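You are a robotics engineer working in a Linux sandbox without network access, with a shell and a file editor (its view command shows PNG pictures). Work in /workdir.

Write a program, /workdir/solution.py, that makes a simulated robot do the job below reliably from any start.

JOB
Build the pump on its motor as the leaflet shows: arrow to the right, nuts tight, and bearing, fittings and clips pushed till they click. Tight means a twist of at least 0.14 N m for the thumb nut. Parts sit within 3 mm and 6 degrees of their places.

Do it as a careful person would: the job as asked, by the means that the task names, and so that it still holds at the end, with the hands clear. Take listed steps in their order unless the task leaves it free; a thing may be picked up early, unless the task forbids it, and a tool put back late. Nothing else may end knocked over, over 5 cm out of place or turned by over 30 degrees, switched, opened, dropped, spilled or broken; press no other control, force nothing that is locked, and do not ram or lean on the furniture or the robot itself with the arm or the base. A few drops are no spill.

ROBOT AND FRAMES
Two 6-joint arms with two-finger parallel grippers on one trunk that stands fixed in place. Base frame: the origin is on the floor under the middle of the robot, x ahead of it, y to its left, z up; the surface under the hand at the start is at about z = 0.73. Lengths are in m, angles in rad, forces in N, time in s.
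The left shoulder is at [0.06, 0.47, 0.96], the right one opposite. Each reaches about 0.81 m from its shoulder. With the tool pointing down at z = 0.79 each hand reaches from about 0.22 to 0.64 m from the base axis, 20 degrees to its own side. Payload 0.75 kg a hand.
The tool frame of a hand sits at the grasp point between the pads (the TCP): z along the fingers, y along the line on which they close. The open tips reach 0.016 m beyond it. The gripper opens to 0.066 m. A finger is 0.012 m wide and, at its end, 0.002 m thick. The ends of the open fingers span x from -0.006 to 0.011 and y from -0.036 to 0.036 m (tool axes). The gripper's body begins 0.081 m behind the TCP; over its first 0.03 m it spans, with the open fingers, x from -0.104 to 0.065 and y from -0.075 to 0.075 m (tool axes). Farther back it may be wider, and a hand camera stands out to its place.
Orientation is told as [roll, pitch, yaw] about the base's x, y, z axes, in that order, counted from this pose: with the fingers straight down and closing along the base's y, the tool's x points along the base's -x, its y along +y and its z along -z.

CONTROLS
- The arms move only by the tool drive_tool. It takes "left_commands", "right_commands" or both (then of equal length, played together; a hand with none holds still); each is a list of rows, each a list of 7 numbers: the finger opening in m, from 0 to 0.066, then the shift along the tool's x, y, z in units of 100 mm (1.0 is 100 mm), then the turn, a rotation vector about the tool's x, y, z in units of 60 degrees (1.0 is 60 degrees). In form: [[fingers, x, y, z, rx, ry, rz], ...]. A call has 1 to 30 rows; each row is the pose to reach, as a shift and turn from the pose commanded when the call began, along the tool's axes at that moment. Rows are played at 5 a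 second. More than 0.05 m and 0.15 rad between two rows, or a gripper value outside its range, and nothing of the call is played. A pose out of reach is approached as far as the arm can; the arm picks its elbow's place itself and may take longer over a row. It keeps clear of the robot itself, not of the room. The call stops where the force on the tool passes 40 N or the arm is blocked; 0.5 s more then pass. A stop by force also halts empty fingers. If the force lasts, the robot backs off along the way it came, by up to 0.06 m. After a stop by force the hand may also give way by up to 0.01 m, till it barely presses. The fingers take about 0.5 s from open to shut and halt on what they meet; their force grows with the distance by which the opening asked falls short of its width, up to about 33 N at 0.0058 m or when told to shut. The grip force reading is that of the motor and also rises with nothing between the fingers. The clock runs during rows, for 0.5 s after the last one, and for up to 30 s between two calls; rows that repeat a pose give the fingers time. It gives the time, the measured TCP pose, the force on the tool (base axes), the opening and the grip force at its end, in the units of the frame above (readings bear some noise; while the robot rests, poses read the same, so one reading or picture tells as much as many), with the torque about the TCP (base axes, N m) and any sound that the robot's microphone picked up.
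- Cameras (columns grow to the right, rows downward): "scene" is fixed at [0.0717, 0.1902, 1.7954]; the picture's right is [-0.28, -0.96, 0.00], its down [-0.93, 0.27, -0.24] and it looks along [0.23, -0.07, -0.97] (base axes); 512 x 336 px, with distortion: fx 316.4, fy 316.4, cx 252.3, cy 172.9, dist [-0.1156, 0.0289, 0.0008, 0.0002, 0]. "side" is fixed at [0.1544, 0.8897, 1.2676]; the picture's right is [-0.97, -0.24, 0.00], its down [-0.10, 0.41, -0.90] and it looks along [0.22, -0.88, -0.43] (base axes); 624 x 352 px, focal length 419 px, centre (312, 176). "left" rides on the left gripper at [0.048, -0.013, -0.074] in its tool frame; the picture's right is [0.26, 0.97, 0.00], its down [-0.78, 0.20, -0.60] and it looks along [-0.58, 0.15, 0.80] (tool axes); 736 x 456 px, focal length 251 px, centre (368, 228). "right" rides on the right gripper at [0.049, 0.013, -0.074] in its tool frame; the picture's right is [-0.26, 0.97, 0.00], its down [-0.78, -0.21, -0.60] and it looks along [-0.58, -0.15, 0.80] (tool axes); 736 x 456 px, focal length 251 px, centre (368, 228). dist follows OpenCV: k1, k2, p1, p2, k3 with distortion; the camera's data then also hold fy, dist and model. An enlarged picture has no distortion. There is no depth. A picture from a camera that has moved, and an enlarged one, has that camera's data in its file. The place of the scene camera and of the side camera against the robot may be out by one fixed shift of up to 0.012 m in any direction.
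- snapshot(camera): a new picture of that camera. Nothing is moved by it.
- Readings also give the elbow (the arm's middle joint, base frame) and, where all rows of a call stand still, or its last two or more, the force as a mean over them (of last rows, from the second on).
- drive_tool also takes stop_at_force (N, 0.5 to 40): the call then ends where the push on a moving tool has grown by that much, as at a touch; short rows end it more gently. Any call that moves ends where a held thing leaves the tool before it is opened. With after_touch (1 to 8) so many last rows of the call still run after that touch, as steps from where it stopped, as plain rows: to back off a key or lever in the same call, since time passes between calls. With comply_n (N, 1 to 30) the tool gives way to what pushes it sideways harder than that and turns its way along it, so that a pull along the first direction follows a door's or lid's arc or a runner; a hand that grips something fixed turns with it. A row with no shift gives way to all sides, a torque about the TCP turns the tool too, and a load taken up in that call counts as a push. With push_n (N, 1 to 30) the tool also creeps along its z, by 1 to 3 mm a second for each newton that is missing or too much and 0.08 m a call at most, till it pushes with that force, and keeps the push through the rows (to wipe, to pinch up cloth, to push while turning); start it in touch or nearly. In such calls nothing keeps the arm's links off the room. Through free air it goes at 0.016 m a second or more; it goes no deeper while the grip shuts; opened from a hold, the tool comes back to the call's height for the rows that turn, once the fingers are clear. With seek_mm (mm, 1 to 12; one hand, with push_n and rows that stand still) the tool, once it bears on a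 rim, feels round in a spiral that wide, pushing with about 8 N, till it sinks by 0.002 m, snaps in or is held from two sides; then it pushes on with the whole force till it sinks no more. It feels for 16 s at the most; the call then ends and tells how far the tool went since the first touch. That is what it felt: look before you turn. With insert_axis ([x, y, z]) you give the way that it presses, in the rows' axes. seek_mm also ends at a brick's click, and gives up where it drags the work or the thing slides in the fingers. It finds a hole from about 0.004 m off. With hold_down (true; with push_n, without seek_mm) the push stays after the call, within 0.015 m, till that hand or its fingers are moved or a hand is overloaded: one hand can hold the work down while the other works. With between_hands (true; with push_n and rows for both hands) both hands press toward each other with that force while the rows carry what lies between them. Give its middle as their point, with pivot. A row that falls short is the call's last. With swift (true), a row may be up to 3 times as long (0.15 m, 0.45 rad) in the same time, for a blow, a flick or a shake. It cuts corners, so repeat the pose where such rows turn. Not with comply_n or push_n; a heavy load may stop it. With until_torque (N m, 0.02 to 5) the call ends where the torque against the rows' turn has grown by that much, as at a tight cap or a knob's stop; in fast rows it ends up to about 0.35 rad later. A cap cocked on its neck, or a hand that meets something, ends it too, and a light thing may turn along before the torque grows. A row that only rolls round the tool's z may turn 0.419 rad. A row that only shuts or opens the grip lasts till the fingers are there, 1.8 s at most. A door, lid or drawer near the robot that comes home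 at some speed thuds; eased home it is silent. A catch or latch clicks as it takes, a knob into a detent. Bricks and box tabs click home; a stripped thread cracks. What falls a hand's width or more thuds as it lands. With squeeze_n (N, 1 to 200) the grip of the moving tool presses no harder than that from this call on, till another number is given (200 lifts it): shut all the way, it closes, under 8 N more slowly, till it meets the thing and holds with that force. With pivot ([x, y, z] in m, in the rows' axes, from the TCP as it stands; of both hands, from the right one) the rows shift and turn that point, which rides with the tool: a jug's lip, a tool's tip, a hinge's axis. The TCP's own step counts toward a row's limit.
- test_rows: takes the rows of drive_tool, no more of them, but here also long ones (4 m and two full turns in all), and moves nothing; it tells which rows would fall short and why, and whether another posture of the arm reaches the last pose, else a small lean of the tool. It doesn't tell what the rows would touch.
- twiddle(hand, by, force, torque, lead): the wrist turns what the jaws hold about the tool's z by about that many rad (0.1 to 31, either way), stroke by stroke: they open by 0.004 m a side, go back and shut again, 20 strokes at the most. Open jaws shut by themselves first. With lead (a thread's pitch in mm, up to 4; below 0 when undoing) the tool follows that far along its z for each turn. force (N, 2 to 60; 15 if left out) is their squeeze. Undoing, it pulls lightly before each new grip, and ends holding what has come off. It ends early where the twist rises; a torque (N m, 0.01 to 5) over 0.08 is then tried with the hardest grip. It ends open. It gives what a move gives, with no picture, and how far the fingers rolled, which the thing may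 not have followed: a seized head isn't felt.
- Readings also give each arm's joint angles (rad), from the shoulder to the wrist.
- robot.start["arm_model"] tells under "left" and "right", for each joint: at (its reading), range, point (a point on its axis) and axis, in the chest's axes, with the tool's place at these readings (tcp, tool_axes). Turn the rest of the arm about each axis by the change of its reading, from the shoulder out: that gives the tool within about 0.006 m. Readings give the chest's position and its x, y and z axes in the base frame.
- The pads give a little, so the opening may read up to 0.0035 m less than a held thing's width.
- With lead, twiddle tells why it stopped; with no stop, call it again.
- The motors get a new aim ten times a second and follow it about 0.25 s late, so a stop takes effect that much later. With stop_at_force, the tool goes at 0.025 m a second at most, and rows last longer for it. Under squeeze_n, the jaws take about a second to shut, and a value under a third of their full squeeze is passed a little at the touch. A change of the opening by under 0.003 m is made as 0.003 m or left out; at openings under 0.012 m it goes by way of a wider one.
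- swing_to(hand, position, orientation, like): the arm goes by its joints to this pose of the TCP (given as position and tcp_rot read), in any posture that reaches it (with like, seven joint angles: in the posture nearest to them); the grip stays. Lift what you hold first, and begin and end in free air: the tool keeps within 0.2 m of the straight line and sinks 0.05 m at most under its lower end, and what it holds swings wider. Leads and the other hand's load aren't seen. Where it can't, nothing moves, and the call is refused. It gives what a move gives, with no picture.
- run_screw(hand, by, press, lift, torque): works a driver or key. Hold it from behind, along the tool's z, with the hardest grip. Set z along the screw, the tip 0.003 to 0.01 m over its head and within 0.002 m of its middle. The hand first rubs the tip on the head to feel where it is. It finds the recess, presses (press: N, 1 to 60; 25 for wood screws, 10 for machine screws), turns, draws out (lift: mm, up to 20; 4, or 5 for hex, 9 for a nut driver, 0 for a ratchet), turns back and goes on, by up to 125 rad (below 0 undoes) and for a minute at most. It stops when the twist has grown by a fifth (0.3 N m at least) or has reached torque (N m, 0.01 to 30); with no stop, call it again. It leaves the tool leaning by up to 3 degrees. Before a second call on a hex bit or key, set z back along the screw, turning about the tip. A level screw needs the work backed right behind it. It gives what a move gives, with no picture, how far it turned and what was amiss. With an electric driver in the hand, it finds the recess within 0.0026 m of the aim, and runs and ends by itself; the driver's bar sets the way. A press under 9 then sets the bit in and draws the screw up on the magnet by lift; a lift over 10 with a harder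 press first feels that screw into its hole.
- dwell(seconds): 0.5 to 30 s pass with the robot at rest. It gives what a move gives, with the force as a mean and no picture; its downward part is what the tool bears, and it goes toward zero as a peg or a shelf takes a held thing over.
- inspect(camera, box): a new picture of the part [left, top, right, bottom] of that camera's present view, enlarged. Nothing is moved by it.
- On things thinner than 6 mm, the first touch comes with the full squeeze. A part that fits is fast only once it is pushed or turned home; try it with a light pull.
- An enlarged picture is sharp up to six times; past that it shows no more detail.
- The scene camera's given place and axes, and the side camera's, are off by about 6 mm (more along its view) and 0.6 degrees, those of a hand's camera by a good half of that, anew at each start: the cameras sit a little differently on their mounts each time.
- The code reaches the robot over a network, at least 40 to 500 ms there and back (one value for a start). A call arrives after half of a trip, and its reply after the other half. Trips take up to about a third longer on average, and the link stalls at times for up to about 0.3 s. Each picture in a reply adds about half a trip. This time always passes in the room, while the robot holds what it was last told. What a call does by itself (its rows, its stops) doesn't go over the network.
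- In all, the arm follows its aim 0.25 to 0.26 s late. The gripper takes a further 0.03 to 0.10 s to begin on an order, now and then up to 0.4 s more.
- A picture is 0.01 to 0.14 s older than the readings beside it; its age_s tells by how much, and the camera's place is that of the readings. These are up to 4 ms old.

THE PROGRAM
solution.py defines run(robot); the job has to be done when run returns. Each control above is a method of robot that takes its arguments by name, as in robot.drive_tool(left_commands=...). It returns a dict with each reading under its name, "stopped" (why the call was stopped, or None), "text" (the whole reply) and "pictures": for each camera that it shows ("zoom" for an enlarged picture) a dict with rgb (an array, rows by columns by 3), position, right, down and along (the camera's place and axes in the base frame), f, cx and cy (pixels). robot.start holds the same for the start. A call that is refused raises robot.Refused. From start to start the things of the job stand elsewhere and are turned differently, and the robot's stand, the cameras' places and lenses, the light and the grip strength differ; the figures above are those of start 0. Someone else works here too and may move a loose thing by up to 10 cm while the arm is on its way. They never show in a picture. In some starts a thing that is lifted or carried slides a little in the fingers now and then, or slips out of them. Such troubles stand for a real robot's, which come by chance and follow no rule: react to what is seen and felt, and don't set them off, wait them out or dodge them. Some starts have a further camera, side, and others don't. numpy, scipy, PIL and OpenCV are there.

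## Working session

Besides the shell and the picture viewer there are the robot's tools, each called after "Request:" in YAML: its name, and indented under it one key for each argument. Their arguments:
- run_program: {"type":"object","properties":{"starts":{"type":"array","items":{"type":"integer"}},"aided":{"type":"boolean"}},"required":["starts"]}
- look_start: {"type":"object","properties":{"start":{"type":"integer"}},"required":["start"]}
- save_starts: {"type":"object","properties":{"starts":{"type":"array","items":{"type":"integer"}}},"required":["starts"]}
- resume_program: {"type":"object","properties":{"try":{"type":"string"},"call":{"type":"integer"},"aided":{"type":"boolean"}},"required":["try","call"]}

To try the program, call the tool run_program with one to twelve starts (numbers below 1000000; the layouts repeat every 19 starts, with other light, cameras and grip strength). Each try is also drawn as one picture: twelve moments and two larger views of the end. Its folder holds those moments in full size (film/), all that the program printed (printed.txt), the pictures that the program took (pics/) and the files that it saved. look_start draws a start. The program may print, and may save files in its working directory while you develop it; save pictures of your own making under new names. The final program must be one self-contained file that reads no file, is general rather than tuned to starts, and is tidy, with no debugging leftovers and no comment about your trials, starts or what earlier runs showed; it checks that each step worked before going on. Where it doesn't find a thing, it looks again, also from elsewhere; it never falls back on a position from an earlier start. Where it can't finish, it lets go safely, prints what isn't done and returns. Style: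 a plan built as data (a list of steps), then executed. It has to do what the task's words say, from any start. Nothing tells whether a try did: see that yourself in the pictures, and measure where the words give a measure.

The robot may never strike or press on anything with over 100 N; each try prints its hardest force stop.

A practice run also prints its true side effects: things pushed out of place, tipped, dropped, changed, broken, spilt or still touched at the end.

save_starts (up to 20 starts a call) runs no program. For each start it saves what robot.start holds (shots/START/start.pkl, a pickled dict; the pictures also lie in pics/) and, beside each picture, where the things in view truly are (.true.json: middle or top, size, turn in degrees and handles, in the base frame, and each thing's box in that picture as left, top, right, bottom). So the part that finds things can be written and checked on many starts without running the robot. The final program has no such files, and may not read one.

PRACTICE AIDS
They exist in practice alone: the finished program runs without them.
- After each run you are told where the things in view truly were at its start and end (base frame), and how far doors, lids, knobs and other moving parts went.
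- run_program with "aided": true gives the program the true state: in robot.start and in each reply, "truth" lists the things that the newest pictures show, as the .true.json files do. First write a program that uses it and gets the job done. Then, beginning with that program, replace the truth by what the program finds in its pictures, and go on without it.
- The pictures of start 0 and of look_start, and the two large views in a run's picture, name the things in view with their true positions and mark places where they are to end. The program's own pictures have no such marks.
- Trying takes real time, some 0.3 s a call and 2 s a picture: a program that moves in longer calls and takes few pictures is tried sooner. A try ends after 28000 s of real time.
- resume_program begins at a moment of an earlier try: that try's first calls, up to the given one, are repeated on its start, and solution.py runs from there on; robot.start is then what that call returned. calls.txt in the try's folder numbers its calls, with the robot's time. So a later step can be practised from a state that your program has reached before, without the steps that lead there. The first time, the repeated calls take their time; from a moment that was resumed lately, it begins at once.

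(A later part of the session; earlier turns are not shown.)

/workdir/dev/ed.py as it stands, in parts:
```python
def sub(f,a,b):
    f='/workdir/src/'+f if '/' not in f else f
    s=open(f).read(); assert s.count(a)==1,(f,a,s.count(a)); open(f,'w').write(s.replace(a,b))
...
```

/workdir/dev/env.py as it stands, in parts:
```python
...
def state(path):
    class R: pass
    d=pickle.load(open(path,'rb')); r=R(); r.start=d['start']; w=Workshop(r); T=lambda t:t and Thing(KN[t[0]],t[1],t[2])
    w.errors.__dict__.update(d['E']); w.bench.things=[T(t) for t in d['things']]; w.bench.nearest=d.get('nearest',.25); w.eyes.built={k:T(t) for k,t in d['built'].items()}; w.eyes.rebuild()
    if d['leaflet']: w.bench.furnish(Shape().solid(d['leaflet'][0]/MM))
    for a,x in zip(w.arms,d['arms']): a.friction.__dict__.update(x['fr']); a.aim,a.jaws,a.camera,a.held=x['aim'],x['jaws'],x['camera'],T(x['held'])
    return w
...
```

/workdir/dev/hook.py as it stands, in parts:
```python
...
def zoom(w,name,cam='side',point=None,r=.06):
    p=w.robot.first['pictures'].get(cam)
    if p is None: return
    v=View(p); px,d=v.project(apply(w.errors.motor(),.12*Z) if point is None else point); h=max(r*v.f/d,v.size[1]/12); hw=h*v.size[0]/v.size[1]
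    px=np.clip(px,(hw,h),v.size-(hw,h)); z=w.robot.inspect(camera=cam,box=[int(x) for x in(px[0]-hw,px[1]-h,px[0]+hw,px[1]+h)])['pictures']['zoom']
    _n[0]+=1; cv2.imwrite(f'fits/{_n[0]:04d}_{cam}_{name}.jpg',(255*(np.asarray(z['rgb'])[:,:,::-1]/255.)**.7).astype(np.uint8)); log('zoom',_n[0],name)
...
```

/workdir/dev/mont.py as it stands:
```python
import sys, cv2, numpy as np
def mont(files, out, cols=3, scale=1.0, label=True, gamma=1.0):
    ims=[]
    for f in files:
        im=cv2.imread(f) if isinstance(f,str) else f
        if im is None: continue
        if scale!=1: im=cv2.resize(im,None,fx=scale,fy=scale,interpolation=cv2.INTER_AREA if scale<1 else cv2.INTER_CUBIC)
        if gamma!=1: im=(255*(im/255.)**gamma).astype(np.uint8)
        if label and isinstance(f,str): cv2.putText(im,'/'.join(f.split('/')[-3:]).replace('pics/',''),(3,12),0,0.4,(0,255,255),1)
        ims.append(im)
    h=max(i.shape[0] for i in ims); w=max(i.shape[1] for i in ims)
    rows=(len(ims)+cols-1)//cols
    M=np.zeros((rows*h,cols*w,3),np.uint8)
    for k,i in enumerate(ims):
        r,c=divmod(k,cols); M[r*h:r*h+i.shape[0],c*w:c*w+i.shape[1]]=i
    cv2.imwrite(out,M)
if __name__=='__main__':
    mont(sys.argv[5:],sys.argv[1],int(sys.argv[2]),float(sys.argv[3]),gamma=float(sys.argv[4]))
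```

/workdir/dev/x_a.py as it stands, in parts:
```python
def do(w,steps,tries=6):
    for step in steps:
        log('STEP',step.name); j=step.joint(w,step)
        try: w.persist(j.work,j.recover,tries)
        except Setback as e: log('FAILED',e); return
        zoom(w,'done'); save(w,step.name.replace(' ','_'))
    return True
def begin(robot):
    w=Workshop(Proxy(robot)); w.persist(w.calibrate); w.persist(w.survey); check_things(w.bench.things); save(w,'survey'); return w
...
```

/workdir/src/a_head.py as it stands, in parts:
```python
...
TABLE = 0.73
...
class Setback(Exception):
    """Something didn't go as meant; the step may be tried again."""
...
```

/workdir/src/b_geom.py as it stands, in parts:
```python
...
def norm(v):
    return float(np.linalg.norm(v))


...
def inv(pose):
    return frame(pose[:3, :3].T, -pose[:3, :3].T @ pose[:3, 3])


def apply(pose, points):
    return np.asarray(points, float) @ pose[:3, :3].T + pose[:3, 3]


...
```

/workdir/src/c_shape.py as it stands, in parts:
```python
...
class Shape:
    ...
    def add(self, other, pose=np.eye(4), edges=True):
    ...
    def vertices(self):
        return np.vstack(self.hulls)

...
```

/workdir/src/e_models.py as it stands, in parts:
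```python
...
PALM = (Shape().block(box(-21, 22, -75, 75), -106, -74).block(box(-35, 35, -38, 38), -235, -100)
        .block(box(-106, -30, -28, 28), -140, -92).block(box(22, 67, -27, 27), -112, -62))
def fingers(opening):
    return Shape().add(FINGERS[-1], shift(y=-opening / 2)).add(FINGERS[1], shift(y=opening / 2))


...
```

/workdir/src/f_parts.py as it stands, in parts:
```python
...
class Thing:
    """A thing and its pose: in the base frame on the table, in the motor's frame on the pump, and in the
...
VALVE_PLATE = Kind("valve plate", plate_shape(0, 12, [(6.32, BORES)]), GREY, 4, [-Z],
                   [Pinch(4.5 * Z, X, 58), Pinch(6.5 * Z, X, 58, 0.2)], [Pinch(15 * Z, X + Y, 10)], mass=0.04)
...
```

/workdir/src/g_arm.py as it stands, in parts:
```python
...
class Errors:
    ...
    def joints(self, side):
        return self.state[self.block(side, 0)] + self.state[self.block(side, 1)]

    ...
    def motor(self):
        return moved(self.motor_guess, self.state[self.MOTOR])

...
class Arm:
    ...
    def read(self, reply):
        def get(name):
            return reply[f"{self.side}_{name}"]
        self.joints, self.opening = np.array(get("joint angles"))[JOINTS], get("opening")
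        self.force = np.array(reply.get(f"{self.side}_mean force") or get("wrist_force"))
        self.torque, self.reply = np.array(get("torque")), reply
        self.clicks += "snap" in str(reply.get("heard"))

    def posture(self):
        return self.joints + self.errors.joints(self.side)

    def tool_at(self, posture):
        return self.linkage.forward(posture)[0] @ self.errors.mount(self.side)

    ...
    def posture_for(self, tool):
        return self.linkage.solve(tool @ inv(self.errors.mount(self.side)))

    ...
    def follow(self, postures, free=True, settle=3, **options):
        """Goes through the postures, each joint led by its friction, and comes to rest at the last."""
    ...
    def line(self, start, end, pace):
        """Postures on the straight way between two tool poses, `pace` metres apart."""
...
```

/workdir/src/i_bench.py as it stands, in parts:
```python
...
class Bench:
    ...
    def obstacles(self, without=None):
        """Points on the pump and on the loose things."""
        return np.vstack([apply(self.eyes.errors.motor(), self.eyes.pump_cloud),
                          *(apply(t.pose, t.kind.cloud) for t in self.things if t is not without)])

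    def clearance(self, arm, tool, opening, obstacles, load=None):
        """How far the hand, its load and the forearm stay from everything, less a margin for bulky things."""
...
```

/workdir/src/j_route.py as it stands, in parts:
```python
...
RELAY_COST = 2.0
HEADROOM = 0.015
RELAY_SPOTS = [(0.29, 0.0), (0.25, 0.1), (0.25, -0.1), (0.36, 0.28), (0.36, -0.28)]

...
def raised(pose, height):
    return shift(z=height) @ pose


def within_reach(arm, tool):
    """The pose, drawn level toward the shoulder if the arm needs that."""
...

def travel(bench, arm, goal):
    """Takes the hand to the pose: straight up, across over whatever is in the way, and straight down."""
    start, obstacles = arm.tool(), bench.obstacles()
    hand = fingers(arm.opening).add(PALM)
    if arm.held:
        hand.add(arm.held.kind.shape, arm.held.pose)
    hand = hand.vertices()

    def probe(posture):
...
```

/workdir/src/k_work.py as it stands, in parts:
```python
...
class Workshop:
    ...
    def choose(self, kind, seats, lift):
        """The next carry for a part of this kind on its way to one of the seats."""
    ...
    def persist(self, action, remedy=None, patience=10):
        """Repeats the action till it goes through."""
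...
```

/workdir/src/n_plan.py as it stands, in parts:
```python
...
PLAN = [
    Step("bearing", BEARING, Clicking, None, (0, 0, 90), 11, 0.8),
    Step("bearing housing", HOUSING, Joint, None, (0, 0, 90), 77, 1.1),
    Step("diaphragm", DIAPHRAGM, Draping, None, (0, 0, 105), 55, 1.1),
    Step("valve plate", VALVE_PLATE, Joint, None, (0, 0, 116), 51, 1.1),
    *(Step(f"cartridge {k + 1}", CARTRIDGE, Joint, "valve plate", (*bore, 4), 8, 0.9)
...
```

```bash
cd /workdir; cat src/c_shape.py src/d_view.py; cat dev/hook.py dev/x_a.py dev/x_t.py dev/build.sh dev/o.sh dev/ed.py dev/env.py
```

```text
# ---------------------------------------------------------------- edge models


def circle(radius, count, centre=(0, 0), phase=0.0):
    angle = phase + np.arange(count) * 2 * np.pi / count
    return np.column_stack([np.cos(angle), np.sin(angle)]) * radius + centre


def corners(half):
    return [(half, half), (-half, half), (-half, -half), (half, -half)]


class Shape:
    """Sharp edges, round outlines and convex solids of a thing. Built in mm, kept in m."""

    def __init__(self):
        self.points, self.tangents = np.zeros((0, 3)), np.zeros((0, 3))
        self.cones, self.balls, self.solids, self.hulls = [], [], [], []

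    def edge(self, points, tangents):
        self.points = np.vstack([self.points, np.asarray(points) * MM])
        self.tangents = np.vstack([self.tangents, unit(tangents)])
        return self

    def line(self, a, b):
        a, b = np.asarray(a, float), np.asarray(b, float)
        count = max(2, int(norm(b - a) / 0.9 + 0.37))
        share = (np.arange(count)[:, None] + 1) / (count + 1)
        return self.edge(a + share * (b - a), np.tile(b - a, (count, 1)))

    def loop(self, polygon, z):
        for a, b in zip(polygon, [*polygon[1:], polygon[0]]):
            self.line((*a, z), (*b, z))
        return self

    def ring(self, radius, z, centre=(0, 0), keep=None):
        rim = circle(1.0, max(16, 4 * int(radius * 1.8 + 0.37)), phase=0.05)
        rim = rim if keep is None else rim[keep(rim)]
        return self.edge(np.column_stack([rim * radius + centre, np.full(len(rim), z)]),
                         np.column_stack([-rim[:, 1], rim[:, 0], np.zeros(len(rim))]))

    def solid(self, points):
        points = np.asarray(points, float) * MM
        planes = ConvexHull(points).equations
        self.solids.append(planes[np.unique(planes.round(5), axis=0, return_index=True)[1]])
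        self.hulls.append(points)
        return self

    def block(self, polygon, low, high):
        return self.solid([(*p, z) for p in polygon for z in (low, high)])

    def prism(self, polygon, low, high):
        for p in polygon:
            self.line((*p, low), (*p, high))
        return self.loop(polygon, low).loop(polygon, high).block(polygon, low, high)

    def flank(self, r0, z0, r1, z1, centre=(0, 0)):
        self.cones.append((shift(*np.multiply((*centre, z0), MM)), r0 * MM, r1 * MM, (z1 - z0) * MM))
        return self

    def drum(self, r0, z0, r1, z1, centre=(0, 0), rims=(True, True)):
        ends = ((r0, z0), (r1, z1))
        for (r, z), drawn in zip(ends, rims):
            if drawn:
                self.ring(r, z, centre)
        sides = 12 if r0 < 3 else 24
        self.solid([(*p, z) for r, z in ends for p in circle(r, sides, centre)])
        return self.flank(r0, z0, r1, z1, centre)

    def ball(self, radius, centre):
        self.balls.append((np.multiply(centre, MM), radius * MM))
        return self

    def slab(self, half, radius, low, high, rims=(True, True)):
        """A square plate with round corners."""
        inner = half - radius
        for z in itertools.compress((low, high), rims):
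            for s in (-half, half):
                self.line((-inner, s, z), (inner, s, z)).line((s, -inner, z), (s, inner, z))
            for c in corners(inner):
                self.ring(radius, z, c, lambda rim: np.all(rim * c > 0, axis=1))
        for c in corners(inner):
            self.flank(radius, low, radius, high, c)
        return self.block([p for c in corners(inner) for p in circle(radius, 12, c)], low, high)

    def add(self, other, pose=np.eye(4), edges=True):
        if edges:
            self.points = np.vstack([self.points, apply(pose, other.points)])
            self.tangents = np.vstack([self.tangents, other.tangents @ pose[:3, :3].T])
            self.cones += [(pose @ cone[0], *cone[1:]) for cone in other.cones]
            self.balls += [(apply(pose, centre), radius) for centre, radius in other.balls]
        self.solids += [planes @ inv(pose) for planes in other.solids]
        self.hulls += [apply(pose, hull) for hull in other.hulls]
        return self

    def outline(self, eye):
        """Points and tangents of the edges and of the round outlines as they lie for this eye."""
        points, tangents = [self.points], [self.tangents]
        for pose, r0, r1, length in self.cones:
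            local = apply(inv(pose), eye)
            cosine = (r0 - (r0 - r1) / length * local[2]) / max(norm(local[:2]), 1e-9)
            count = max(1, int(length / 0.9 / MM + 0.37))
            share = (np.arange(count)[:, None] + 0.5) / count
            for side in (-1, 1):
                angle = heading(local) + side * np.arccos(np.clip(cosine, -1, 1))
                out = np.array([np.cos(angle), np.sin(angle), 0]) * (abs(cosine) < 0.95)
                along = (r1 - r0) * out + length * Z
                points.append(apply(pose, r0 * out + share * along))
                tangents.append(np.tile(pose[:3, :3] @ unit(along), (count, 1)))
        for centre, radius in self.balls:
            axes, rim = align(Z, eye - centre)[:, :2], circle(1.0, 20)
            points.append(centre + radius * rim @ axes.T)
            tangents.append(rim[:, ::-1] * (-1, 1) @ axes.T)
        return np.vstack(points), np.vstack(tangents)

    def hides(self, points, eye, grown):
        """Which of the points lie behind or in a solid that is grown by so much."""
        hidden = np.zeros(len(points), bool)
        rays = eye - points
        for planes, hull in zip(self.solids, self.hulls):
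            centre = hull.mean(axis=0)
            size = np.linalg.norm(hull - centre, axis=1).max() + 2 * abs(grown)
            near = np.flatnonzero(~hidden & (np.linalg.norm(np.cross(centre - points, unit(rays)), axis=1) < size))
            rate = rays[near] @ planes[:, :3].T + 1e-12
            meet = (grown - planes[:, 3] - points[near] @ planes[:, :3].T) / rate
            enter = np.where(rate < 0, meet, 0).max(axis=1, initial=0)
            leave = np.where(rate > 0, meet, 1).min(axis=1, initial=1)
            hidden[near] = enter < leave
        return hidden

    def clearance(self, points):
        """About how far the nearest of the points is from the solids."""
        return min(float((p[:, :3] @ points.T + p[:, 3:]).max(axis=0).min(initial=1)) for p in self.solids)

    def vertices(self):
        return np.vstack(self.hulls)

    def cloud(self, spacing):
        """Points spread over the solids' faces, corners first."""
        points = list(self.hulls)
        for hull in self.hulls:
            for triangle in hull[ConvexHull(hull).simplices]:
                count = int(np.ptp(triangle, axis=0).max() / spacing * 1.5) + 1
                a, b = np.triu_indices(count + 1)
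                points.append(np.column_stack([a, b - a, count - b]) @ triangle / count)
        points = np.vstack(points)
        return points[np.unique(np.floor(points / spacing) @ (1, 2 ** 12, 2 ** 24), return_index=True)[1]]
# ---------------------------------------------------------------- pictures and model fitting

BINS = 12


class View:
    """A picture without distortion, and its camera's pose in some frame."""

    def __init__(self, picture, pose=None):
        self.rgb = np.asarray(picture["rgb"])
        self.f, self.centre = picture["f"], np.array([picture["cx"], picture["cy"]]) - 0.5
        self.size = np.array(self.rgb.shape[1::-1])
        axes = np.array([picture["right"], picture["down"], picture["along"]]).T
        self.pose = frame(Rotation.from_matrix(axes).as_matrix(), picture["position"]) if pose is None else pose
        self.cache = {}

    def placed(self, pose):
        view = object.__new__(View)
        view.__dict__.update(self.__dict__, pose=pose)
        return view

    def project(self, points):
        local = apply(inv(self.pose), points)
        depth = np.maximum(local[..., 2:], 1e-4)
        return self.centre + self.f * local[..., :2] / depth, depth[..., 0]

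    def rays(self, pixels):
        flat = (np.asarray(pixels, float) - self.centre) / self.f
        return np.concatenate([flat, np.ones_like(flat[..., :1])], axis=-1) @ self.pose[:3, :3].T

    def on_plane(self, pixels, z):
        rays = self.rays(pixels)
        return self.pose[:3, 3] + rays * (z - self.pose[2, 3]) / np.minimum(rays[..., 2:], -1e-6)

    def holds(self, pixels, border=3):
        return np.all((pixels > border) & (pixels < self.size - 1 - border), axis=-1)

    def smooth(self):
        if "smooth" not in self.cache:
            self.cache["smooth"] = cv2.GaussianBlur(self.rgb.astype(np.float32), (0, 0), 1.0)
        return self.cache["smooth"]

    def colours(self, points):
        return sample(self.smooth(), self.project(points)[0][None])[0]

    def slopes(self):
        """The picture's slopes along columns and rows, in units of its grain."""
        if "slopes" not in self.cache:
            mix = np.array([[1, 1, 1], [1.5, -1.5, 0], [0.75, 0.75, -1.5]], np.float32)
            image = np.sqrt(self.smooth() + 12) @ mix.T
            pair = [cv2.Sobel(image, cv2.CV_32F, *order, ksize=3) for order in ((1, 0), (0, 1))]
            grain = np.quantile(np.sqrt((pair[0] ** 2 + pair[1] ** 2).sum(axis=2))[::3, ::3], 0.4)
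            self.cache["slopes"] = [slope / max(float(grain), 0.4) for slope in pair]
        return self.cache["slopes"]

    def responses(self, cell):
        """For each direction a coarse map of how clearly an edge runs across it nearby."""
        if cell not in self.cache:
            gx, gy = self.slopes()
            xx, yy, xy = (cv2.blur((a * b).sum(axis=2), (3, 3)) for a, b in ((gx, gx), (gy, gy), (gx, gy)))
            strength = np.sqrt(np.hypot(xx - yy, 2 * xy))
            clear = (strength ** 2 / (strength ** 2 + 16)).astype(np.float32)
            direction = 0.5 * np.arctan2(2 * xy, xx - yy)
            maps = []
            for k in range(BINS):
                facing = np.clip((np.cos(2 * (direction - k * np.pi / BINS)) - 0.7) / 0.25, 0, 1)
                near = cv2.dilate((clear * facing).astype(np.float32), np.ones((cell | 1, cell | 1)))
                near = cv2.GaussianBlur(near, (0, 0), 0.45 * cell)
                maps.append(near[cell // 2::cell, cell // 2::cell])
            maps = np.array(maps)
            self.cache[cell] = maps - 0.5 * cv2.blur(maps.mean(axis=0), (5, 5))
        return self.cache[cell]


def sample(image, pixels):
    return cv2.remap(image, pixels.astype(np.float32), None, cv2.INTER_LINEAR, borderMode=cv2.BORDER_REPLICATE)


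class Trace:
    """The model's edge points that a view should show, and the picture's edges beside them."""

    def __init__(self, shape, pose, view, blockers=None, spacing=5, border=4):
        eye = view.pose[:3, 3]
        own_eye = apply(inv(pose), eye)
        points, tangents = shape.outline(own_eye)
        pixels, depth = view.project(apply(pose, points))
        along = view.project(apply(pose, points + 1e-4 * tangents))[0] - pixels
        length = np.linalg.norm(along, axis=1) * depth / view.f / 1e-4
        index = np.flatnonzero(view.holds(pixels, border) & (depth > 0.01) & (length > 0.15))
        index = index[~shape.hides(points[index], own_eye, -0.06 * MM)]
        if blockers is not None:
            index = index[~blockers.hides(apply(pose, points[index]), eye, 0.8 * MM)]
        cells = np.floor(pixels[index] / spacing) @ (1, 4096)
        index = index[np.sort(np.unique(cells, return_index=True)[1])]
        self.view, self.index, self.points = view, index, points[index]
        self.pixels, self.normals = pixels[index], unit(along[index])[:, ::-1] * (1, -1)
        self.offsets = self.strengths = np.zeros((0, 1))

    def search(self, reach):
        if not len(self.points):
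            return self
        steps = np.arange(-reach - 1, reach + 2)
        nx, ny = self.normals.T[:, :, None, None]
        line = self.pixels[:, None] + steps[:, None] * self.normals[:, None]
        beside = self.normals[:, None, ::-1] * (1, -1)
        gx, gy = (sum(sample(g, line + k * beside) for k in (-2, 0, 2)) / 3 for g in self.view.slopes())
        across = np.linalg.norm(gx * nx + gy * ny, axis=2)
        askew = np.linalg.norm(gx * ny - gy * nx, axis=2)
        before, here, after = across[:, :-2], across[:, 1:-1], across[:, 2:]
        peak = (here >= before) & (here > after) & (here > 1.7) & (askew[:, 1:-1] < 0.5 * here + 0.4)
        strength = np.where(peak & self.view.holds(line[:, 1:-1], 1), here, 0)
        fine = steps[1:-1] + 0.5 * (before - after) / np.minimum(before - 2 * here + after, -1e-6)
        best = np.argsort(-strength, axis=1)[:, :4]
        self.strengths = np.take_along_axis(strength, best, axis=1)
        self.offsets = np.take_along_axis(fine, best, axis=1)
        return self

    def misses(self, pose, scale):
        """For each point the distance in pixels to its likeliest edge, and that edge's weight."""
        pixels = self.view.project(apply(pose, self.points))[0]
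        miss = self.offsets - ((pixels - self.pixels) * self.normals).sum(axis=1, keepdims=True)
        clear = self.strengths ** 2 / (self.strengths ** 2 + 9)
        rank = self.strengths / (self.strengths.max(axis=1, keepdims=True) + 1e-9)
        weight = clear * rank ** 0.3 * np.exp(-0.5 * np.minimum(miss / scale, 30) ** 2)
        best = np.arange(len(miss)), weight.argmax(axis=1)
        return miss[best], weight[best]

    def jacobian(self, pose):
        view, points = self.view, apply(pose, self.points)
        local = apply(inv(view.pose), points)
        slope = np.column_stack([self.normals, -(self.normals * local[:, :2]).sum(axis=1) / local[:, 2]])
        slope = view.f / local[:, 2:] * slope @ view.pose[:3, :3].T
        return np.hstack([slope, np.cross(points - pose[:3, 3], slope)])


class Fit:
    """A model's pose, drawn onto the pictures' edges from a guess and held by a prior."""

    def __init__(self, shape, views, guess, prior, cov, blockers=None, reaches=(10, 5, 3)):
        self.pose, hold = guess, np.linalg.inv(cov)
        for reach in reaches:
            self.traces = [Trace(shape, self.pose, v, blockers).search(reach) for v in views]
            traces = [t for t in self.traces if len(t.points)]
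            for scale in np.geomspace(0.6 * reach, max(0.25 * reach, 1.0), 5):
                info, pull = hold.copy(), hold @ gap(prior, self.pose)
                for trace in traces:
                    miss, weight = trace.misses(self.pose, scale)
                    rows = trace.jacobian(self.pose)
                    weighted = rows.T * weight / (2.0 * scale) ** 2
                    info += weighted @ rows
                    pull += weighted @ miss
                self.pose = moved(self.pose, np.linalg.solve(info, pull))
        weights = np.concatenate([t.misses(self.pose, 1.5)[1] for t in traces] + [np.zeros(0)])
        off = gap(self.pose, prior)
        self.cov, self.count = np.linalg.inv(info), len(weights)
        self.support = float(weights.sum() / (len(weights) + 8))
< truncated lines 304-353 >
...m,(int(p[0]*16),int(p[1]*16)),18,(0,255,0) if ww>0.3 else (255,0,255),-1,cv2.LINE_AA,4)
    return im
_n=[0]
def drawfit(fit,name):
    os.makedirs('fits',exist_ok=True); t=fit.traces[0]; im=(255*(t.view.rgb[:,:,::-1]/255.)**.7).astype(np.uint8).copy()
    if len(t.points):
        w=t.misses(fit.pose,1.5)[1]
        for p,ww in zip(t.view.project(apply(fit.pose,t.points))[0],w): cv2.circle(im,(int(p[0]*16),int(p[1]*16)),18,(0,255,0) if ww>0.3 else (255,0,255),-1,cv2.LINE_AA,4)
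    _n[0]+=1; f=f'fits/{_n[0]:04d}_{name}.jpg'; cv2.putText(im,f'{_n[0]} {name} s={fit.support:.2f} z={fit.surprise:.1f}',(4,448),0,.6,(0,255,255),2); cv2.imwrite(f,im,[1,88]); return _n[0]
class Proxy:
    def __init__(s,r): s._r=r; s.start=s.first=r.start; s.Refused=r.Refused; s.last=r.start
    def __getattr__(s,n):
        f=getattr(s._r,n)
        def g(**k):
            _calls[0]+=1; r=f(**k)
            if 'truth' in r: s.truth=r['truth']
            extra=[x for x in r if 'sound' in x or 'hear' in x]
            if r.get('stopped') or extra: log('   ROBOT',n,r.get('stopped'),[(x,r[x]) for x in extra])
            s.last=r; return r
        return g
def pack(v): return (cv2.imencode('.jpg',v.rgb,[1,97,cv2.IMWRITE_JPEG_SAMPLING_FACTOR,cv2.IMWRITE_JPEG_SAMPLING_FACTOR_444])[1],v.f,v.centre,v.pose)
def keep_scan(g,marked):
    os.makedirs('fits',exist_ok=True); _n[0]+=1
    px,d=g.view.project(GRID); im=(255*(sample(g.view.rgb,px)[:,:,::-1]/255.)**.7).astype(np.uint8); im[~g.view.holds(px)|(d<.05)]=0
    im=np.ascontiguousarray(im); cv2.drawContours(im,cv2.findContours(marked,cv2.RETR_LIST,cv2.CHAIN_APPROX_NONE)[0],-1,(0,255,0),1)
    cv2.imwrite(f'fits/{_n[0]:04d}_scan.jpg',im[::-1,::-1],[1,88]); log('scan',_n[0],g.wood)
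def note(name,fit): log(name,drawfit(fit,name),f's={fit.support:.2f} z={fit.surprise:.1f} n={fit.count}',fit.pose[:3,3]*1000)
def start_no(): return int(os.getcwd().split('start')[-1].split('_')[0])
def true_things():
    import glob; out={}
    for f in glob.glob(f'/workdir/shots/{start_no()%19}/pics/*.true.json'):
        for t in json.load(open(f))['things']: out[(t['name'],tuple(t['centre']))]=t
    return list(out.values())
def check_things(things):
    left=list(things)
    for t in true_things():
        c=np.array(t['centre']); near=[x for x in left if norm((x.middle()-c)[:2])<.02 and x.kind is not HOLDER]
        if not near: log('MISSING',t['name'],c); continue
        x=min(near,key=lambda x:norm(x.middle()-c)); left.remove(x)
        tilt=angle_between(x.pose[:3,2],Z)/DEG
        log('ok ' if x.kind.name.split()[-1] in t['name'] and abs(tilt-t['tilt'])<20 else 'WRONG',t['name'],x.kind.name,(x.middle()-c)*1000,t['tilt'],round(tilt))
    for x in left: log('EXTRA',x.kind.name,x.middle()*1000)
KN={k.name:k for k in KINDS}
def save(w,tag,extra=None):
    T=lambda t:t and (t.kind.name,t.pose,t.width)
    d=dict(start=w.robot.first,calls=_calls[0],nearest=w.bench.nearest,E=w.errors.__dict__,things=[T(t) for t in w.bench.things],built={k:T(t) for k,t in w.eyes.built.items()},
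           leaflet=w.bench.furniture.hulls[1:],arms=[dict(fr={k:v for k,v in a.friction.__dict__.items() if k!='linkage'},aim=a.aim,jaws=a.jaws,camera=a.camera,held=T(a.held)) for a in w.arms],extra=extra)
    pickle.dump(d,open(f'state_{tag}.pkl','wb')); log('SAVED',tag,'call',_calls[0],'clock',w.robot.last.get('clock'))
def restore(robot,path):
    d=pickle.load(open(path,'rb')); now=robot.start; robot.start=robot.first=d['start']; w=Workshop(robot); _calls[0]=d['calls']
    T=lambda t:t and Thing(KN[t[0]],t[1],t[2])
    w.errors.__dict__.update(d['E']); w.bench.things=[T(t) for t in d['things']]; w.bench.nearest=d.get('nearest',.25); w.eyes.built={k:T(t) for k,t in d['built'].items()}; w.eyes.rebuild()
    if d['leaflet']: w.bench.furnish(Shape().solid(d['leaflet'][0]/MM))
    for a,x in zip(w.arms,d['arms']):
        a.friction.__dict__.update(x['fr']); a.aim,a.jaws,a.camera,a.held=x['aim'],x['jaws'],x['camera'],T(x['held'])
        if 'left_opening' in now: a.read(now)
    if 'left_opening' not in now:
        r=robot.dwell(seconds=.5); [a.read(r) for a in w.arms]
    return w,d['extra']
def zoom(w,name,cam='side',point=None,r=.06):
    p=w.robot.first['pictures'].get(cam)
    if p is None: return
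    v=View(p); px,d=v.project(apply(w.errors.motor(),.12*Z) if point is None else point); h=max(r*v.f/d,v.size[1]/12); hw=h*v.size[0]/v.size[1]
    px=np.clip(px,(hw,h),v.size-(hw,h)); z=w.robot.inspect(camera=cam,box=[int(x) for x in(px[0]-hw,px[1]-h,px[0]+hw,px[1]+h)])['pictures']['zoom']
    _n[0]+=1; cv2.imwrite(f'fits/{_n[0]:04d}_{cam}_{name}.jpg',(255*(np.asarray(z['rgb'])[:,:,::-1]/255.)**.7).astype(np.uint8)); log('zoom',_n[0],name)
os.makedirs('fits',exist_ok=True)
VERBOSE=[False]
def trace_move(arm,goal,before,way):
    if VERBOSE[0]:
        J=arm.linkage.jacobian(arm.joints); f=lambda v:' '.join(f'{x:6.1f}' for x in v*1000)
        log('   want',f(goal-before),'| over',f(arm.joints-goal),'| mm',f(J[:3]@(arm.joints-goal)),'| E',f(arm.friction.state[:3]),'| mu',arm.friction.state[18:])
_sb=[0]
def setback(w,e):
    _sb[0]+=1; log('SETBACK',e)
    try: zoom(w,'setback'); save(w,f'setback{_sb[0]}')
    except Exception as x: log('nosave',x)
def tr(w,name='nut',z=.85):
    return [(x['centre'],x['yaw'],x['tilt']) for x in getattr(w.robot,'truth',[]) if name in x['name'] and x['centre'][2]>z]
def bends(arm):
    tau=-arm.linkage.jacobian(arm.joints).T@np.append(arm.force,arm.torque); d=arm.aim-arm.joints-arm.friction.offset(arm.joints)
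    log('   BEND',(d*1000).round(),'tau',tau.round(2),'F',arm.force.round(1),arm.torque)
def do(w,steps,tries=6):
    for step in steps:
        log('STEP',step.name); j=step.joint(w,step)
        try: w.persist(j.work,j.recover,tries)
        except Setback as e: log('FAILED',e); return
        zoom(w,'done'); save(w,step.name.replace(' ','_'))
    return True
def begin(robot):
    w=Workshop(Proxy(robot)); w.persist(w.calibrate); w.persist(w.survey); check_things(w.bench.things); save(w,'survey'); return w
def other_views(w,arm,point,tag,looks=((0,.9,.17),(.7,.8,.17),(-.6,.7,.18)),r=.045,own=True):
    o=w.arms[arm is w.arms[0]]; V=[]
    pts=point+np.array([(x,y,z) for x in(-1,1) for y in(-1,1) for z in(-1,1)])*r*.6
    if own: v=arm.look(pts,.003); V.append(pack(v.placed(inv(w.errors.motor())@arm.tool()@v.pose)))
    for yaw,lean,d in looks:
        axes=leaning(heading(point-o.linkage.shoulder)+yaw*o.outward,lean); ray=axes@o.camera[:3,:3]@unit([0,-.42,1])
        try: travel(w.bench,o,within_reach(o,frame(axes,point-ray*d-axes@o.camera[:3,3])))
        except Setback as e: log(e); continue
        v=o.look(pts,.003); V.append(pack(v.placed(inv(w.errors.motor())@o.tool()@v.pose)))
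    pickle.dump((V,arm.held and inv(w.errors.motor())@arm.tool()@arm.held.pose),open(f'views_{tag}.pkl','wb')); w.park(o)
def run(robot):
    w,_=restore(Proxy(robot),'/workdir/runs/038_start0/state_cartridge_3.pkl')
    j=PLAN[7].joint(w,PLAN[7])
    leg=w.choose(CARTRIDGE,w.errors.motor()@j.places,j.lead*Z); w.pick(leg); a=leg.arm
    f=a.send
    def send(aims,*x,**k):
        if not a.held or len(aims)<12: return f(aims,*x,**k)
        for n,q in enumerate(aims):
            st=f([q],*x,**k); r=w.robot.snapshot(camera='scene') if n>6 else 0
            log(n,st,a.opening,a.force,apply(a.tool(),a.held.pose[:3,3])*1000,a.joints,round(w.bench.clearance(a,a.tool(),a.opening,w.bench.obstacles(),a.held)*1000),[t for t in tr(w,'cartr',0) if t[2]>5])
            if st: return st
    a.send=send
    try: w.put_down(a,leg.pose)
    except Setback as e: log(e)
#!/bin/bash
# usage: build.sh [extra dev files]  -> /workdir/solution.py
cd /workdir; { for f in src/*.py; do cat $f; echo; echo; done; for f in "$@"; do cat dev/$f; echo; done; } > solution.py; python3 -m py_compile solution.py && wc -l solution.py
#!/bin/bash
# o.sh RUN [pattern to keep]
cut -c1-${W:-170} /workdir/runs/$1*/out.txt | grep -v '^\[[0-9]* [0-9]*s\] \(load\|sight\|  *\[\|patch\|scan\|zoom\|fingers\|spot\|ok \|[a-z_]* [0-9]* s=\)' | grep -v "${X:-want}" | sed 's/  */ /g'
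def sub(f,a,b):
    f='/workdir/src/'+f if '/' not in f else f
    s=open(f).read(); assert s.count(a)==1,(f,a,s.count(a)); open(f,'w').write(s.replace(a,b))
def between(f,a,b,new):
    f='/workdir/src/'+f if '/' not in f else f
    s=open(f).read(); i=s.index(a); j=s.index(b,i+1) if b else len(s); open(f,'w').write(s[:i]+new+s[j:])
import glob,sys,pickle,os,json,time
for _f in sorted(glob.glob('/workdir/src/*.py')):
    exec(compile(open(_f).read(),_f,'exec'),globals())
np.set_printoptions(precision=3,suppress=True,linewidth=170)
sys.path.insert(0,'/workdir/dev')
from mont import mont
def draw(view,items,gamma=0.7,blockers=None):
    im=(255*(view.rgb[:,:,::-1]/255.)**gamma).astype(np.uint8).copy()
    for shape,pose in items:
        t=Trace(shape,pose,view,blockers).search(3)
        if not len(t.points): continue
        m,w=t.misses(pose,1.5)
        for p,ww in zip(t.pixels,w):
            cv2.circle(im,(int(p[0]*16),int(p[1]*16)),20,(0,255,0) if ww>0.3 else (255,0,255),-1,cv2.LINE_AA,4)
    return im
def loadlog(n):
    d=glob.glob(f'/workdir/runs/{n:03d}_*')[0]
    return pickle.load(open(d+'/log.pkl','rb'))
def zooms(log): return [r['pictures']['zoom'] for n,k,r in log if n=='inspect']
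def fitparams(build,params,free,views,poses,cov,iters=4,reach=(12,8,5,3,3),blockers=None,sig=2.0):
    """joint fit of shape parameters and one pose per view"""
    params=dict(params); p0=dict(params); pri=list(poses); poses=list(poses); hold=np.linalg.inv(cov)
    for R in reach:
        sh=build(**params); alts=[build(**{**params,k:params[k]+1e-3}) for k in free]
        n=len(free); N=n+6*len(views)
        data=[]
        for v,P in zip(views,poses):
            t=Trace(sh,P,v,blockers,spacing=3).search(R); eye=apply(inv(P),v.pose[:3,3])
            base=sh.outline(eye)[0]
            D=np.array([(a.outline(eye)[0][t.index]-t.points)/1e-3 if len(a.outline(eye)[0])==len(base) else 0*t.points for a in alts]).reshape(n,len(t.index),3)
            data.append((t,t.points.copy(),D))
        dp=np.zeros(n)
        for scale in np.geomspace(.6*R,max(.25*R,.8),6):
            H=np.zeros((N,N)); g=np.zeros(N); H[:n,:n]+=np.eye(n)/sig**2; g[:n]+=np.array([p0[k]-params[k] for k in free]-dp)/sig**2
            for i,(t,pts,D) in enumerate(data):
                t.points=pts+np.tensordot(dp,D,1); P=poses[i]
                m,w=t.misses(P,scale); J=t.jacobian(P); Jp=np.einsum('ij,kij->ik',J[:,:3]@P[:3,:3],D)
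                A=np.zeros((len(m),N)); A[:,:n]=Jp; A[:,n+6*i:n+6*i+6]=J
                H+=(A.T*w)@A/scale**2; g+=(A.T*w)@m/scale**2
                s=slice(n+6*i,n+6*i+6); H[s,s]+=hold; g[s]+=hold@gap(pri[i],P)
            d=np.linalg.solve(H,g); dp+=d[:n]
            poses=[moved(P,d[n+6*i:n+6*i+6]) for i,P in enumerate(poses)]
        for k,x in zip(free,dp): params[k]+=x
    sd=np.sqrt(np.diag(np.linalg.inv(H))[:n])
    print(', '.join(f'{k}={params[k]:.2f}({s:.2f})' for k,s in zip(free,sd)))
    return params,poses
def fitgen(items,p,free,sig,reach=(12,8,5,3,3),blockers=None,verbose=True):
    """items(p)->[(shape,pose,view)]; numeric fit of the named parameters"""
    p=dict(p); p0=dict(p); s=np.array([sig.get(k,2.) if isinstance(sig,dict) else sig for k in free])
    for R in reach:
        base=items(p); alts=[items({**p,k:p[k]+1e-3}) for k in free]; data=[]
        for i,(sh,P,v) in enumerate(base):
            t=Trace(sh,P,v,blockers,spacing=3).search(R)
            if not len(t.points): continue
            J=np.zeros((len(t.points),len(free))); n0=len(sh.outline(apply(inv(P),v.pose[:3,3]))[0])
            for j,a in enumerate(alts):
                sh2,P2,v2=a[i]; o=sh2.outline(apply(inv(P2),v2.pose[:3,3]))[0]
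                if len(o)==n0: J[:,j]=((v2.project(apply(P2,o[t.index]))[0]-t.pixels)*t.normals).sum(1)/1e-3
            data.append((t,P,J,t.offsets.copy()))
        dp=np.zeros(len(free))
        for scale in np.geomspace(.6*R,max(.25*R,.8),7):
            H=np.diag(1/s**2); g=(np.array([p0[k]-p[k] for k in free])-dp)/s**2; W=[]
            for t,P,J,o in data:
                t.offsets=o-(J@dp)[:,None]; m,w=t.misses(P,scale); H=H+(J.T*w)@J/scale**2; g=g+(J.T*w)@m/scale**2; W.append(w.mean())
            dp+=np.linalg.solve(H,g)
        for k,x in zip(free,dp): p[k]+=x
    sd=np.sqrt(np.diag(np.linalg.inv(H)))
    if verbose: print(', '.join(f'{k}={p[k]:.2f}({x:.2f})' for k,x in zip(free,sd)),'| support',np.round(W,2))
    return p
def P6(p,n): return frame(rot(np.array([p[n+k] for k in 'abc'])*DEG),np.array([p[n+k] for k in 'xyz'])*MM)
def scatter(xs,ys,title='',size=(310,230),cols=None,lines=False):
    im=np.full((size[1],size[0],3),255,np.uint8); xs=np.asarray(xs,float); ys=np.asarray(ys,float)
    x0,x1,y0,y1=xs.min(),xs.max()+1e-9,ys.min(),ys.max()+1e-9
    P=lambda x,y:(int(10+(x-x0)/(x1-x0)*(size[0]-20)),int(size[1]-10-(y-y0)/(y1-y0)*(size[1]-35)))
    cv2.line(im,P(0,y0),P(0,y1),(200,200,200)); cv2.line(im,P(x0,0),P(x1,0),(200,200,200))
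    for k,(x,y) in enumerate(zip(xs,ys)):
        cv2.circle(im,P(x,y),2,cols[k] if cols is not None else (0,0,0),-1)
        if lines and k: cv2.line(im,P(xs[k-1],ys[k-1]),P(x,y),(150,150,150))
    cv2.putText(im,f'{title} x[{x0:.1f},{x1:.1f}] y[{y0:.1f},{y1:.1f}]',(3,12),0,.38,(0,0,180),1); cv2.rectangle(im,(0,0),size,(0,0,0))
    return im
def note(*a): pass
def keep_scan(*a): pass
log=print
def bends(*a): pass
def tr(*a): return []
KK=np.array([1000]*3+[57.3]*3)
def unpack(p):
    v=object.__new__(View); v.__dict__.update(rgb=cv2.imdecode(p[0],1),f=p[1],centre=p[2],pose=p[3],size=np.array([736,456]),cache={}); return v
def truth(s):
    out={}
    for f in glob.glob(f'/workdir/shots/{s%19}/pics/*.true.json'):
        for t in json.load(open(f))['things']: out[(t['name'],tuple(t['centre']))]=t
    return list(out.values())
def pic(run,n):
    f=glob.glob(f'/workdir/runs/{run}/pics/{n:03d}_*.png')[0]; d=json.load(open(f[:-3]+'json')); d['rgb']=cv2.imread(f)[:,:,::-1].copy()
    return d
KN={k.name:k for k in KINDS}
def trace_move(*a): pass
def state(path):
    class R: pass
    d=pickle.load(open(path,'rb')); r=R(); r.start=d['start']; w=Workshop(r); T=lambda t:t and Thing(KN[t[0]],t[1],t[2])
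    w.errors.__dict__.update(d['E']); w.bench.things=[T(t) for t in d['things']]; w.bench.nearest=d.get('nearest',.25); w.eyes.built={k:T(t) for k,t in d['built'].items()}; w.eyes.rebuild()
    if d['leaflet']: w.bench.furnish(Shape().solid(d['leaflet'][0]/MM))
    for a,x in zip(w.arms,d['arms']): a.friction.__dict__.update(x['fr']); a.aim,a.jaws,a.camera,a.held=x['aim'],x['jaws'],x['camera'],T(x['held'])
    return w
def on_pump(w,run,n,shape=None):
    """view posed in the motor frame"""
    v=View(pic(run,n)); M=w.errors.motor()
    f=locate(shape or w.eyes.pump,[v],[moved(M,(0,0,0,*t)) for t in tilts(4*DEG)],spread(.03,5*DEG),.04,tries=6)
    return v.placed(inv(f.pose)@v.pose),f.support
def setback(w,e): print('SETBACK',e)
```

```bash
cd /workdir; cat > /tmp/e1.py <<'EOF'
import sys; sys.path.insert(0,'/workdir/dev')
from ed import *
between('j_route.py','def travel(bench, arm, goal):',None,'''class Way:
    """Finds a hand's way to a pose: straight up, across over whatever lies between, and straight down."""

    def __init__(self, bench, arm):
        self.bench, self.arm, self.obstacles = bench, arm, bench.obstacles()
        hand = fingers(arm.opening).add(PALM)
        self.hand = (hand.add(arm.held.kind.shape, arm.held.pose) if arm.held else hand).vertices()

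    def probe(self, posture):
        arm, tool = self.arm, self.arm.tool_at(posture)
        return posture, apply(tool, self.hand), self.bench.clearance(arm, tool, arm.opening, self.obstacles, arm.held)

    def room(self, postures):
        def between(a, b):
            stride, least = np.linalg.norm(a[1] - b[1], axis=1).max(), min(a[2], b[2])
            if stride < 0.008 or least < 0 or a[2] + b[2] - stride > 2 * HEADROOM:
                return least
            middle = self.probe((a[0] + b[0]) / 2)
            return min(between(a, middle), between(middle, b))
        probes = [self.probe(posture) for posture in postures]
        return min(between(a, b) for a, b in zip(probes, probes[1:]))

    def lowest(self, tool):
        return apply(tool, self.hand)[:, 2].min()

    def climbs(self, goal):
        """The postures from either end up to the lowest level at which the way across is free."""
        arm, ways = self.arm, []
        tools, ends = (arm.tool(), goal), [arm.posture(), arm.posture_for(goal)]
        if np.isnan(ends).any():
            raise Setback("out of reach")
        tightest = [min(self.probe(end)[2], HEADROOM) for end in ends]
        least = max(self.lowest(tool) for tool in tools) if arm.held else 0
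        for level in (least, *(level for level in LEVELS if level > least)):
            rises = [level - self.lowest(tool) for tool in tools]
            tops = [within_reach(arm, raised(tool, rise)) if rise > 0 else tool for tool, rise in zip(tools, rises)]
            try:
                up, down = ([end, *arm.line(tool, top, RUNG)] for end, tool, top in zip(ends, tools, tops))
            except Setback:
                continue
            spare = [self.room(part) - min(room, 0.5 * room) + 0.001 for part, room in zip((up, down), tightest)]
            ways.append((min(*spare, 0.5 * (self.room([up[-1], down[-1]]) - HEADROOM)), up, down))
            if ways[-1][0] >= 0:
                break
        spare, up, down = max(ways, key=lambda way: way[0], default=(-1, None, None))
        if spare < -0.005:
            raise Setback(f"no free way for the {arm.side} arm")
        return up, down

    def low(self, up, down):
        """The way across in short steps, sunk as near to the table as the things on it allow."""
        def depth(shaft):
            return len(list(itertools.takewhile(
                lambda posture: np.isfinite(posture).all() and self.probe(posture)[2] > HEADROOM, shaft[1:])))
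        arm, level = self.arm, self.lowest(self.arm.tool_at(up[-1]))
        stride = np.linalg.norm(self.probe(up[-1])[1] - self.probe(down[-1])[1], axis=1).max()
        shafts = [[top, *(arm.posture_for(raised(arm.tool_at(top), rung - self.lowest(arm.tool_at(top))))
                          for rung in np.arange(level - RUNG, CARRY_LEVEL - RUNG / 2, -RUNG))]
                  for top in np.linspace(up[-1], down[-1], int(1.2 * stride / RUNG) + 2)[1:-1]]
        shafts = [up[::-1], *shafts, down[::-1]]
        depths = [depth(shaft) for shaft in shafts]
        rungs = [len(up) - 1, *(min(depths[max(k - 1, 0):k + 3]) for k in range(len(shafts) - 1)), len(down) - 1]
        return [shaft[k] for shaft, a, b in zip(shafts, rungs, rungs[1:])
                for k in np.linspace(a, b, abs(b - a) + 1).round().astype(int)]


def travel(bench, arm, goal):
    """Takes the hand to the pose; with a load it goes slowly and low, so that what slips doesn't fall far."""
    way = Way(bench, arm)
    up, down = way.climbs(goal)
    if arm.follow(way.low(up, down) if arm.held else [*up[1:], up[-1], down[-1], *down[::-1]]):
        raise Setback(f"the {arm.side} arm was stopped on its way")
''')
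sub('j_route.py','HEADROOM = 0.015\n','HEADROOM, RUNG = 0.015, 0.02\nCARRY_LEVEL, LEVELS = TABLE + 0.04, (0.79, 0.85, 0.925, 1.0, 1.06)\n')
EOF
python3 /tmp/e1.py; cat > dev/t53.py <<'EOF'
exec(open('/workdir/dev/env.py').read())
w=state('/workdir/runs/038_start0/state_diaphragm.pkl')
j=PLAN[3].joint(w,PLAN[3])
leg=w.choose(VALVE_PLATE,w.errors.motor()@j.places,j.lead*Z); a=leg.arm
w.bench.things.remove(leg.thing); a.held=Thing(VALVE_PLATE,leg.grasp.pose,leg.grasp.width); a.opening=.057
a.joints=a.posture_for(raised(leg.pick,.04))-w.errors.joints(a.side)
t=time.time(); W=Way(w.bench,a); up,down=W.climbs(raised(leg.pose,j.lead)@inv(a.held.pose)); print(time.time()-t,len(up),len(down))
way=W.low(up,down); print(time.time()-t,len(way))
for q in way: print((a.tool_at(q)@a.held.pose)[:3,3]*1000, round(W.probe(q)[2]*1000))
print(w.errors.motor()[:3,3])
EOF
python3 dev/t53.py
```

```text
LEG valve plate left 22 True 0.57 [373.192 145.981 738.751] [457.007   1.25  848.731]
0.09257197380065918 9 2
0.31198883056640625 22
[373.121 145.978 770.027] 41
[373.05  145.977 788.139] 48
[383.632 133.048 774.837] 35
[393.649 120.167 774.906] 30
[403.019 107.373 774.96 ] 23
[403.019 107.375 794.96 ] 41
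[411.73   94.698 794.999] 30
[411.73   94.699 814.998] 31
[411.73   94.7   834.998] 31
[411.73   94.701 854.997] 31
[411.73   94.703 874.997] 32
[411.731  94.704 894.996] 36
[411.794  94.694 920.204] 36
[419.835  82.166 920.654] 24
[427.2    69.817 920.758] 23
[433.883  57.68  920.525] 23
[439.879  45.786 919.967] 23
[445.186  34.166 919.097] 22
[449.802  22.852 917.927] 21
[453.727  11.874 916.471] 19
[456.964   1.262 914.743] 18
[456.964   1.262 914.743] 18
[0.457 0.001 0.733]
```

```bash
cd /workdir; ls runs/038_start0 | head -30; head -5 runs/038_start0/calls.txt | cut -c1-200; awk '{print $2,$3,$4}' runs/038_start0/calls.txt | head -3; grep -o 'drive_tool\|inspect\|snapshot\|dwell' runs/038_start0/calls.txt | sort | uniq -c; grep 'SAVED' runs/038_start0/out.txt; head -12 dev/hook.py
```

```text
calls.txt
film
film.png
fits
out.txt
pics
printed.txt
solution.py
state_bearing.pkl
state_bearing_housing.pkl
state_cartridge_1.pkl
state_cartridge_2.pkl
state_cartridge_3.pkl
state_diaphragm.pkl
state_setback1.pkl
state_setback2.pkl
state_setback3.pkl
state_survey.pkl
state_valve_plate.pkl
1 4.6 s drive_tool
2 6.3 s drive_tool
3 7.8 s drive_tool
4 8.2 s inspect
5 9.9 s drive_tool
4.6 s drive_tool
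6.3 s drive_tool
7.8 s drive_tool
    178 drive_tool
    173 inspect
     38 snapshot
[89 101s] SAVED survey call 89 clock None
[126 159s] SAVED bearing call 126 clock None
[153 199s] SAVED bearing_housing call 153 clock None
[184 244s] SAVED diaphragm call 184 clock None
[209 282s] SAVED valve_plate call 209 clock None
[243 375s] SAVED cartridge_1 call 243 clock None
[267 421s] SAVED cartridge_2 call 267 clock None
[305 511s] SAVED cartridge_3 call 305 clock None
[318 533s] SAVED setback1 call 318 clock None
[357 579s] SAVED setback2 call 357 clock None
[387 615s] SAVED setback3 call 387 clock None
import os,pickle,time,sys,json
sys.path.insert(0,'/workdir/dev')
np.set_printoptions(precision=2,suppress=True,linewidth=200)
KK=np.array([1000]*3+[57.3]*3)
_out=open('out.txt','w'); _t0=time.time(); _calls=[0]
def log(*a):
    print(f'[{_calls[0]} {time.time()-_t0:.0f}s]',*a,file=_out); _out.flush()
def draw(view,items,gamma=0.7,blockers=None):
    im=(255*(view.rgb[:,:,::-1]/255.)**gamma).astype(np.uint8).copy()
    for shape,pose in items:
        t=Trace(shape,pose,view,blockers).search(3)
        if not len(t.points): continue
```

```bash
cd /workdir; cat > dev/x_full.py <<'EOF'
def run(robot):
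    w=begin(robot); do(w,PLAN,6); w.persist(w.stand_down,patience=3); zoom(w,'end')
EOF
dev/build.sh hook.py x_a.py x_full.py
```

```text
2316 solution.py
```

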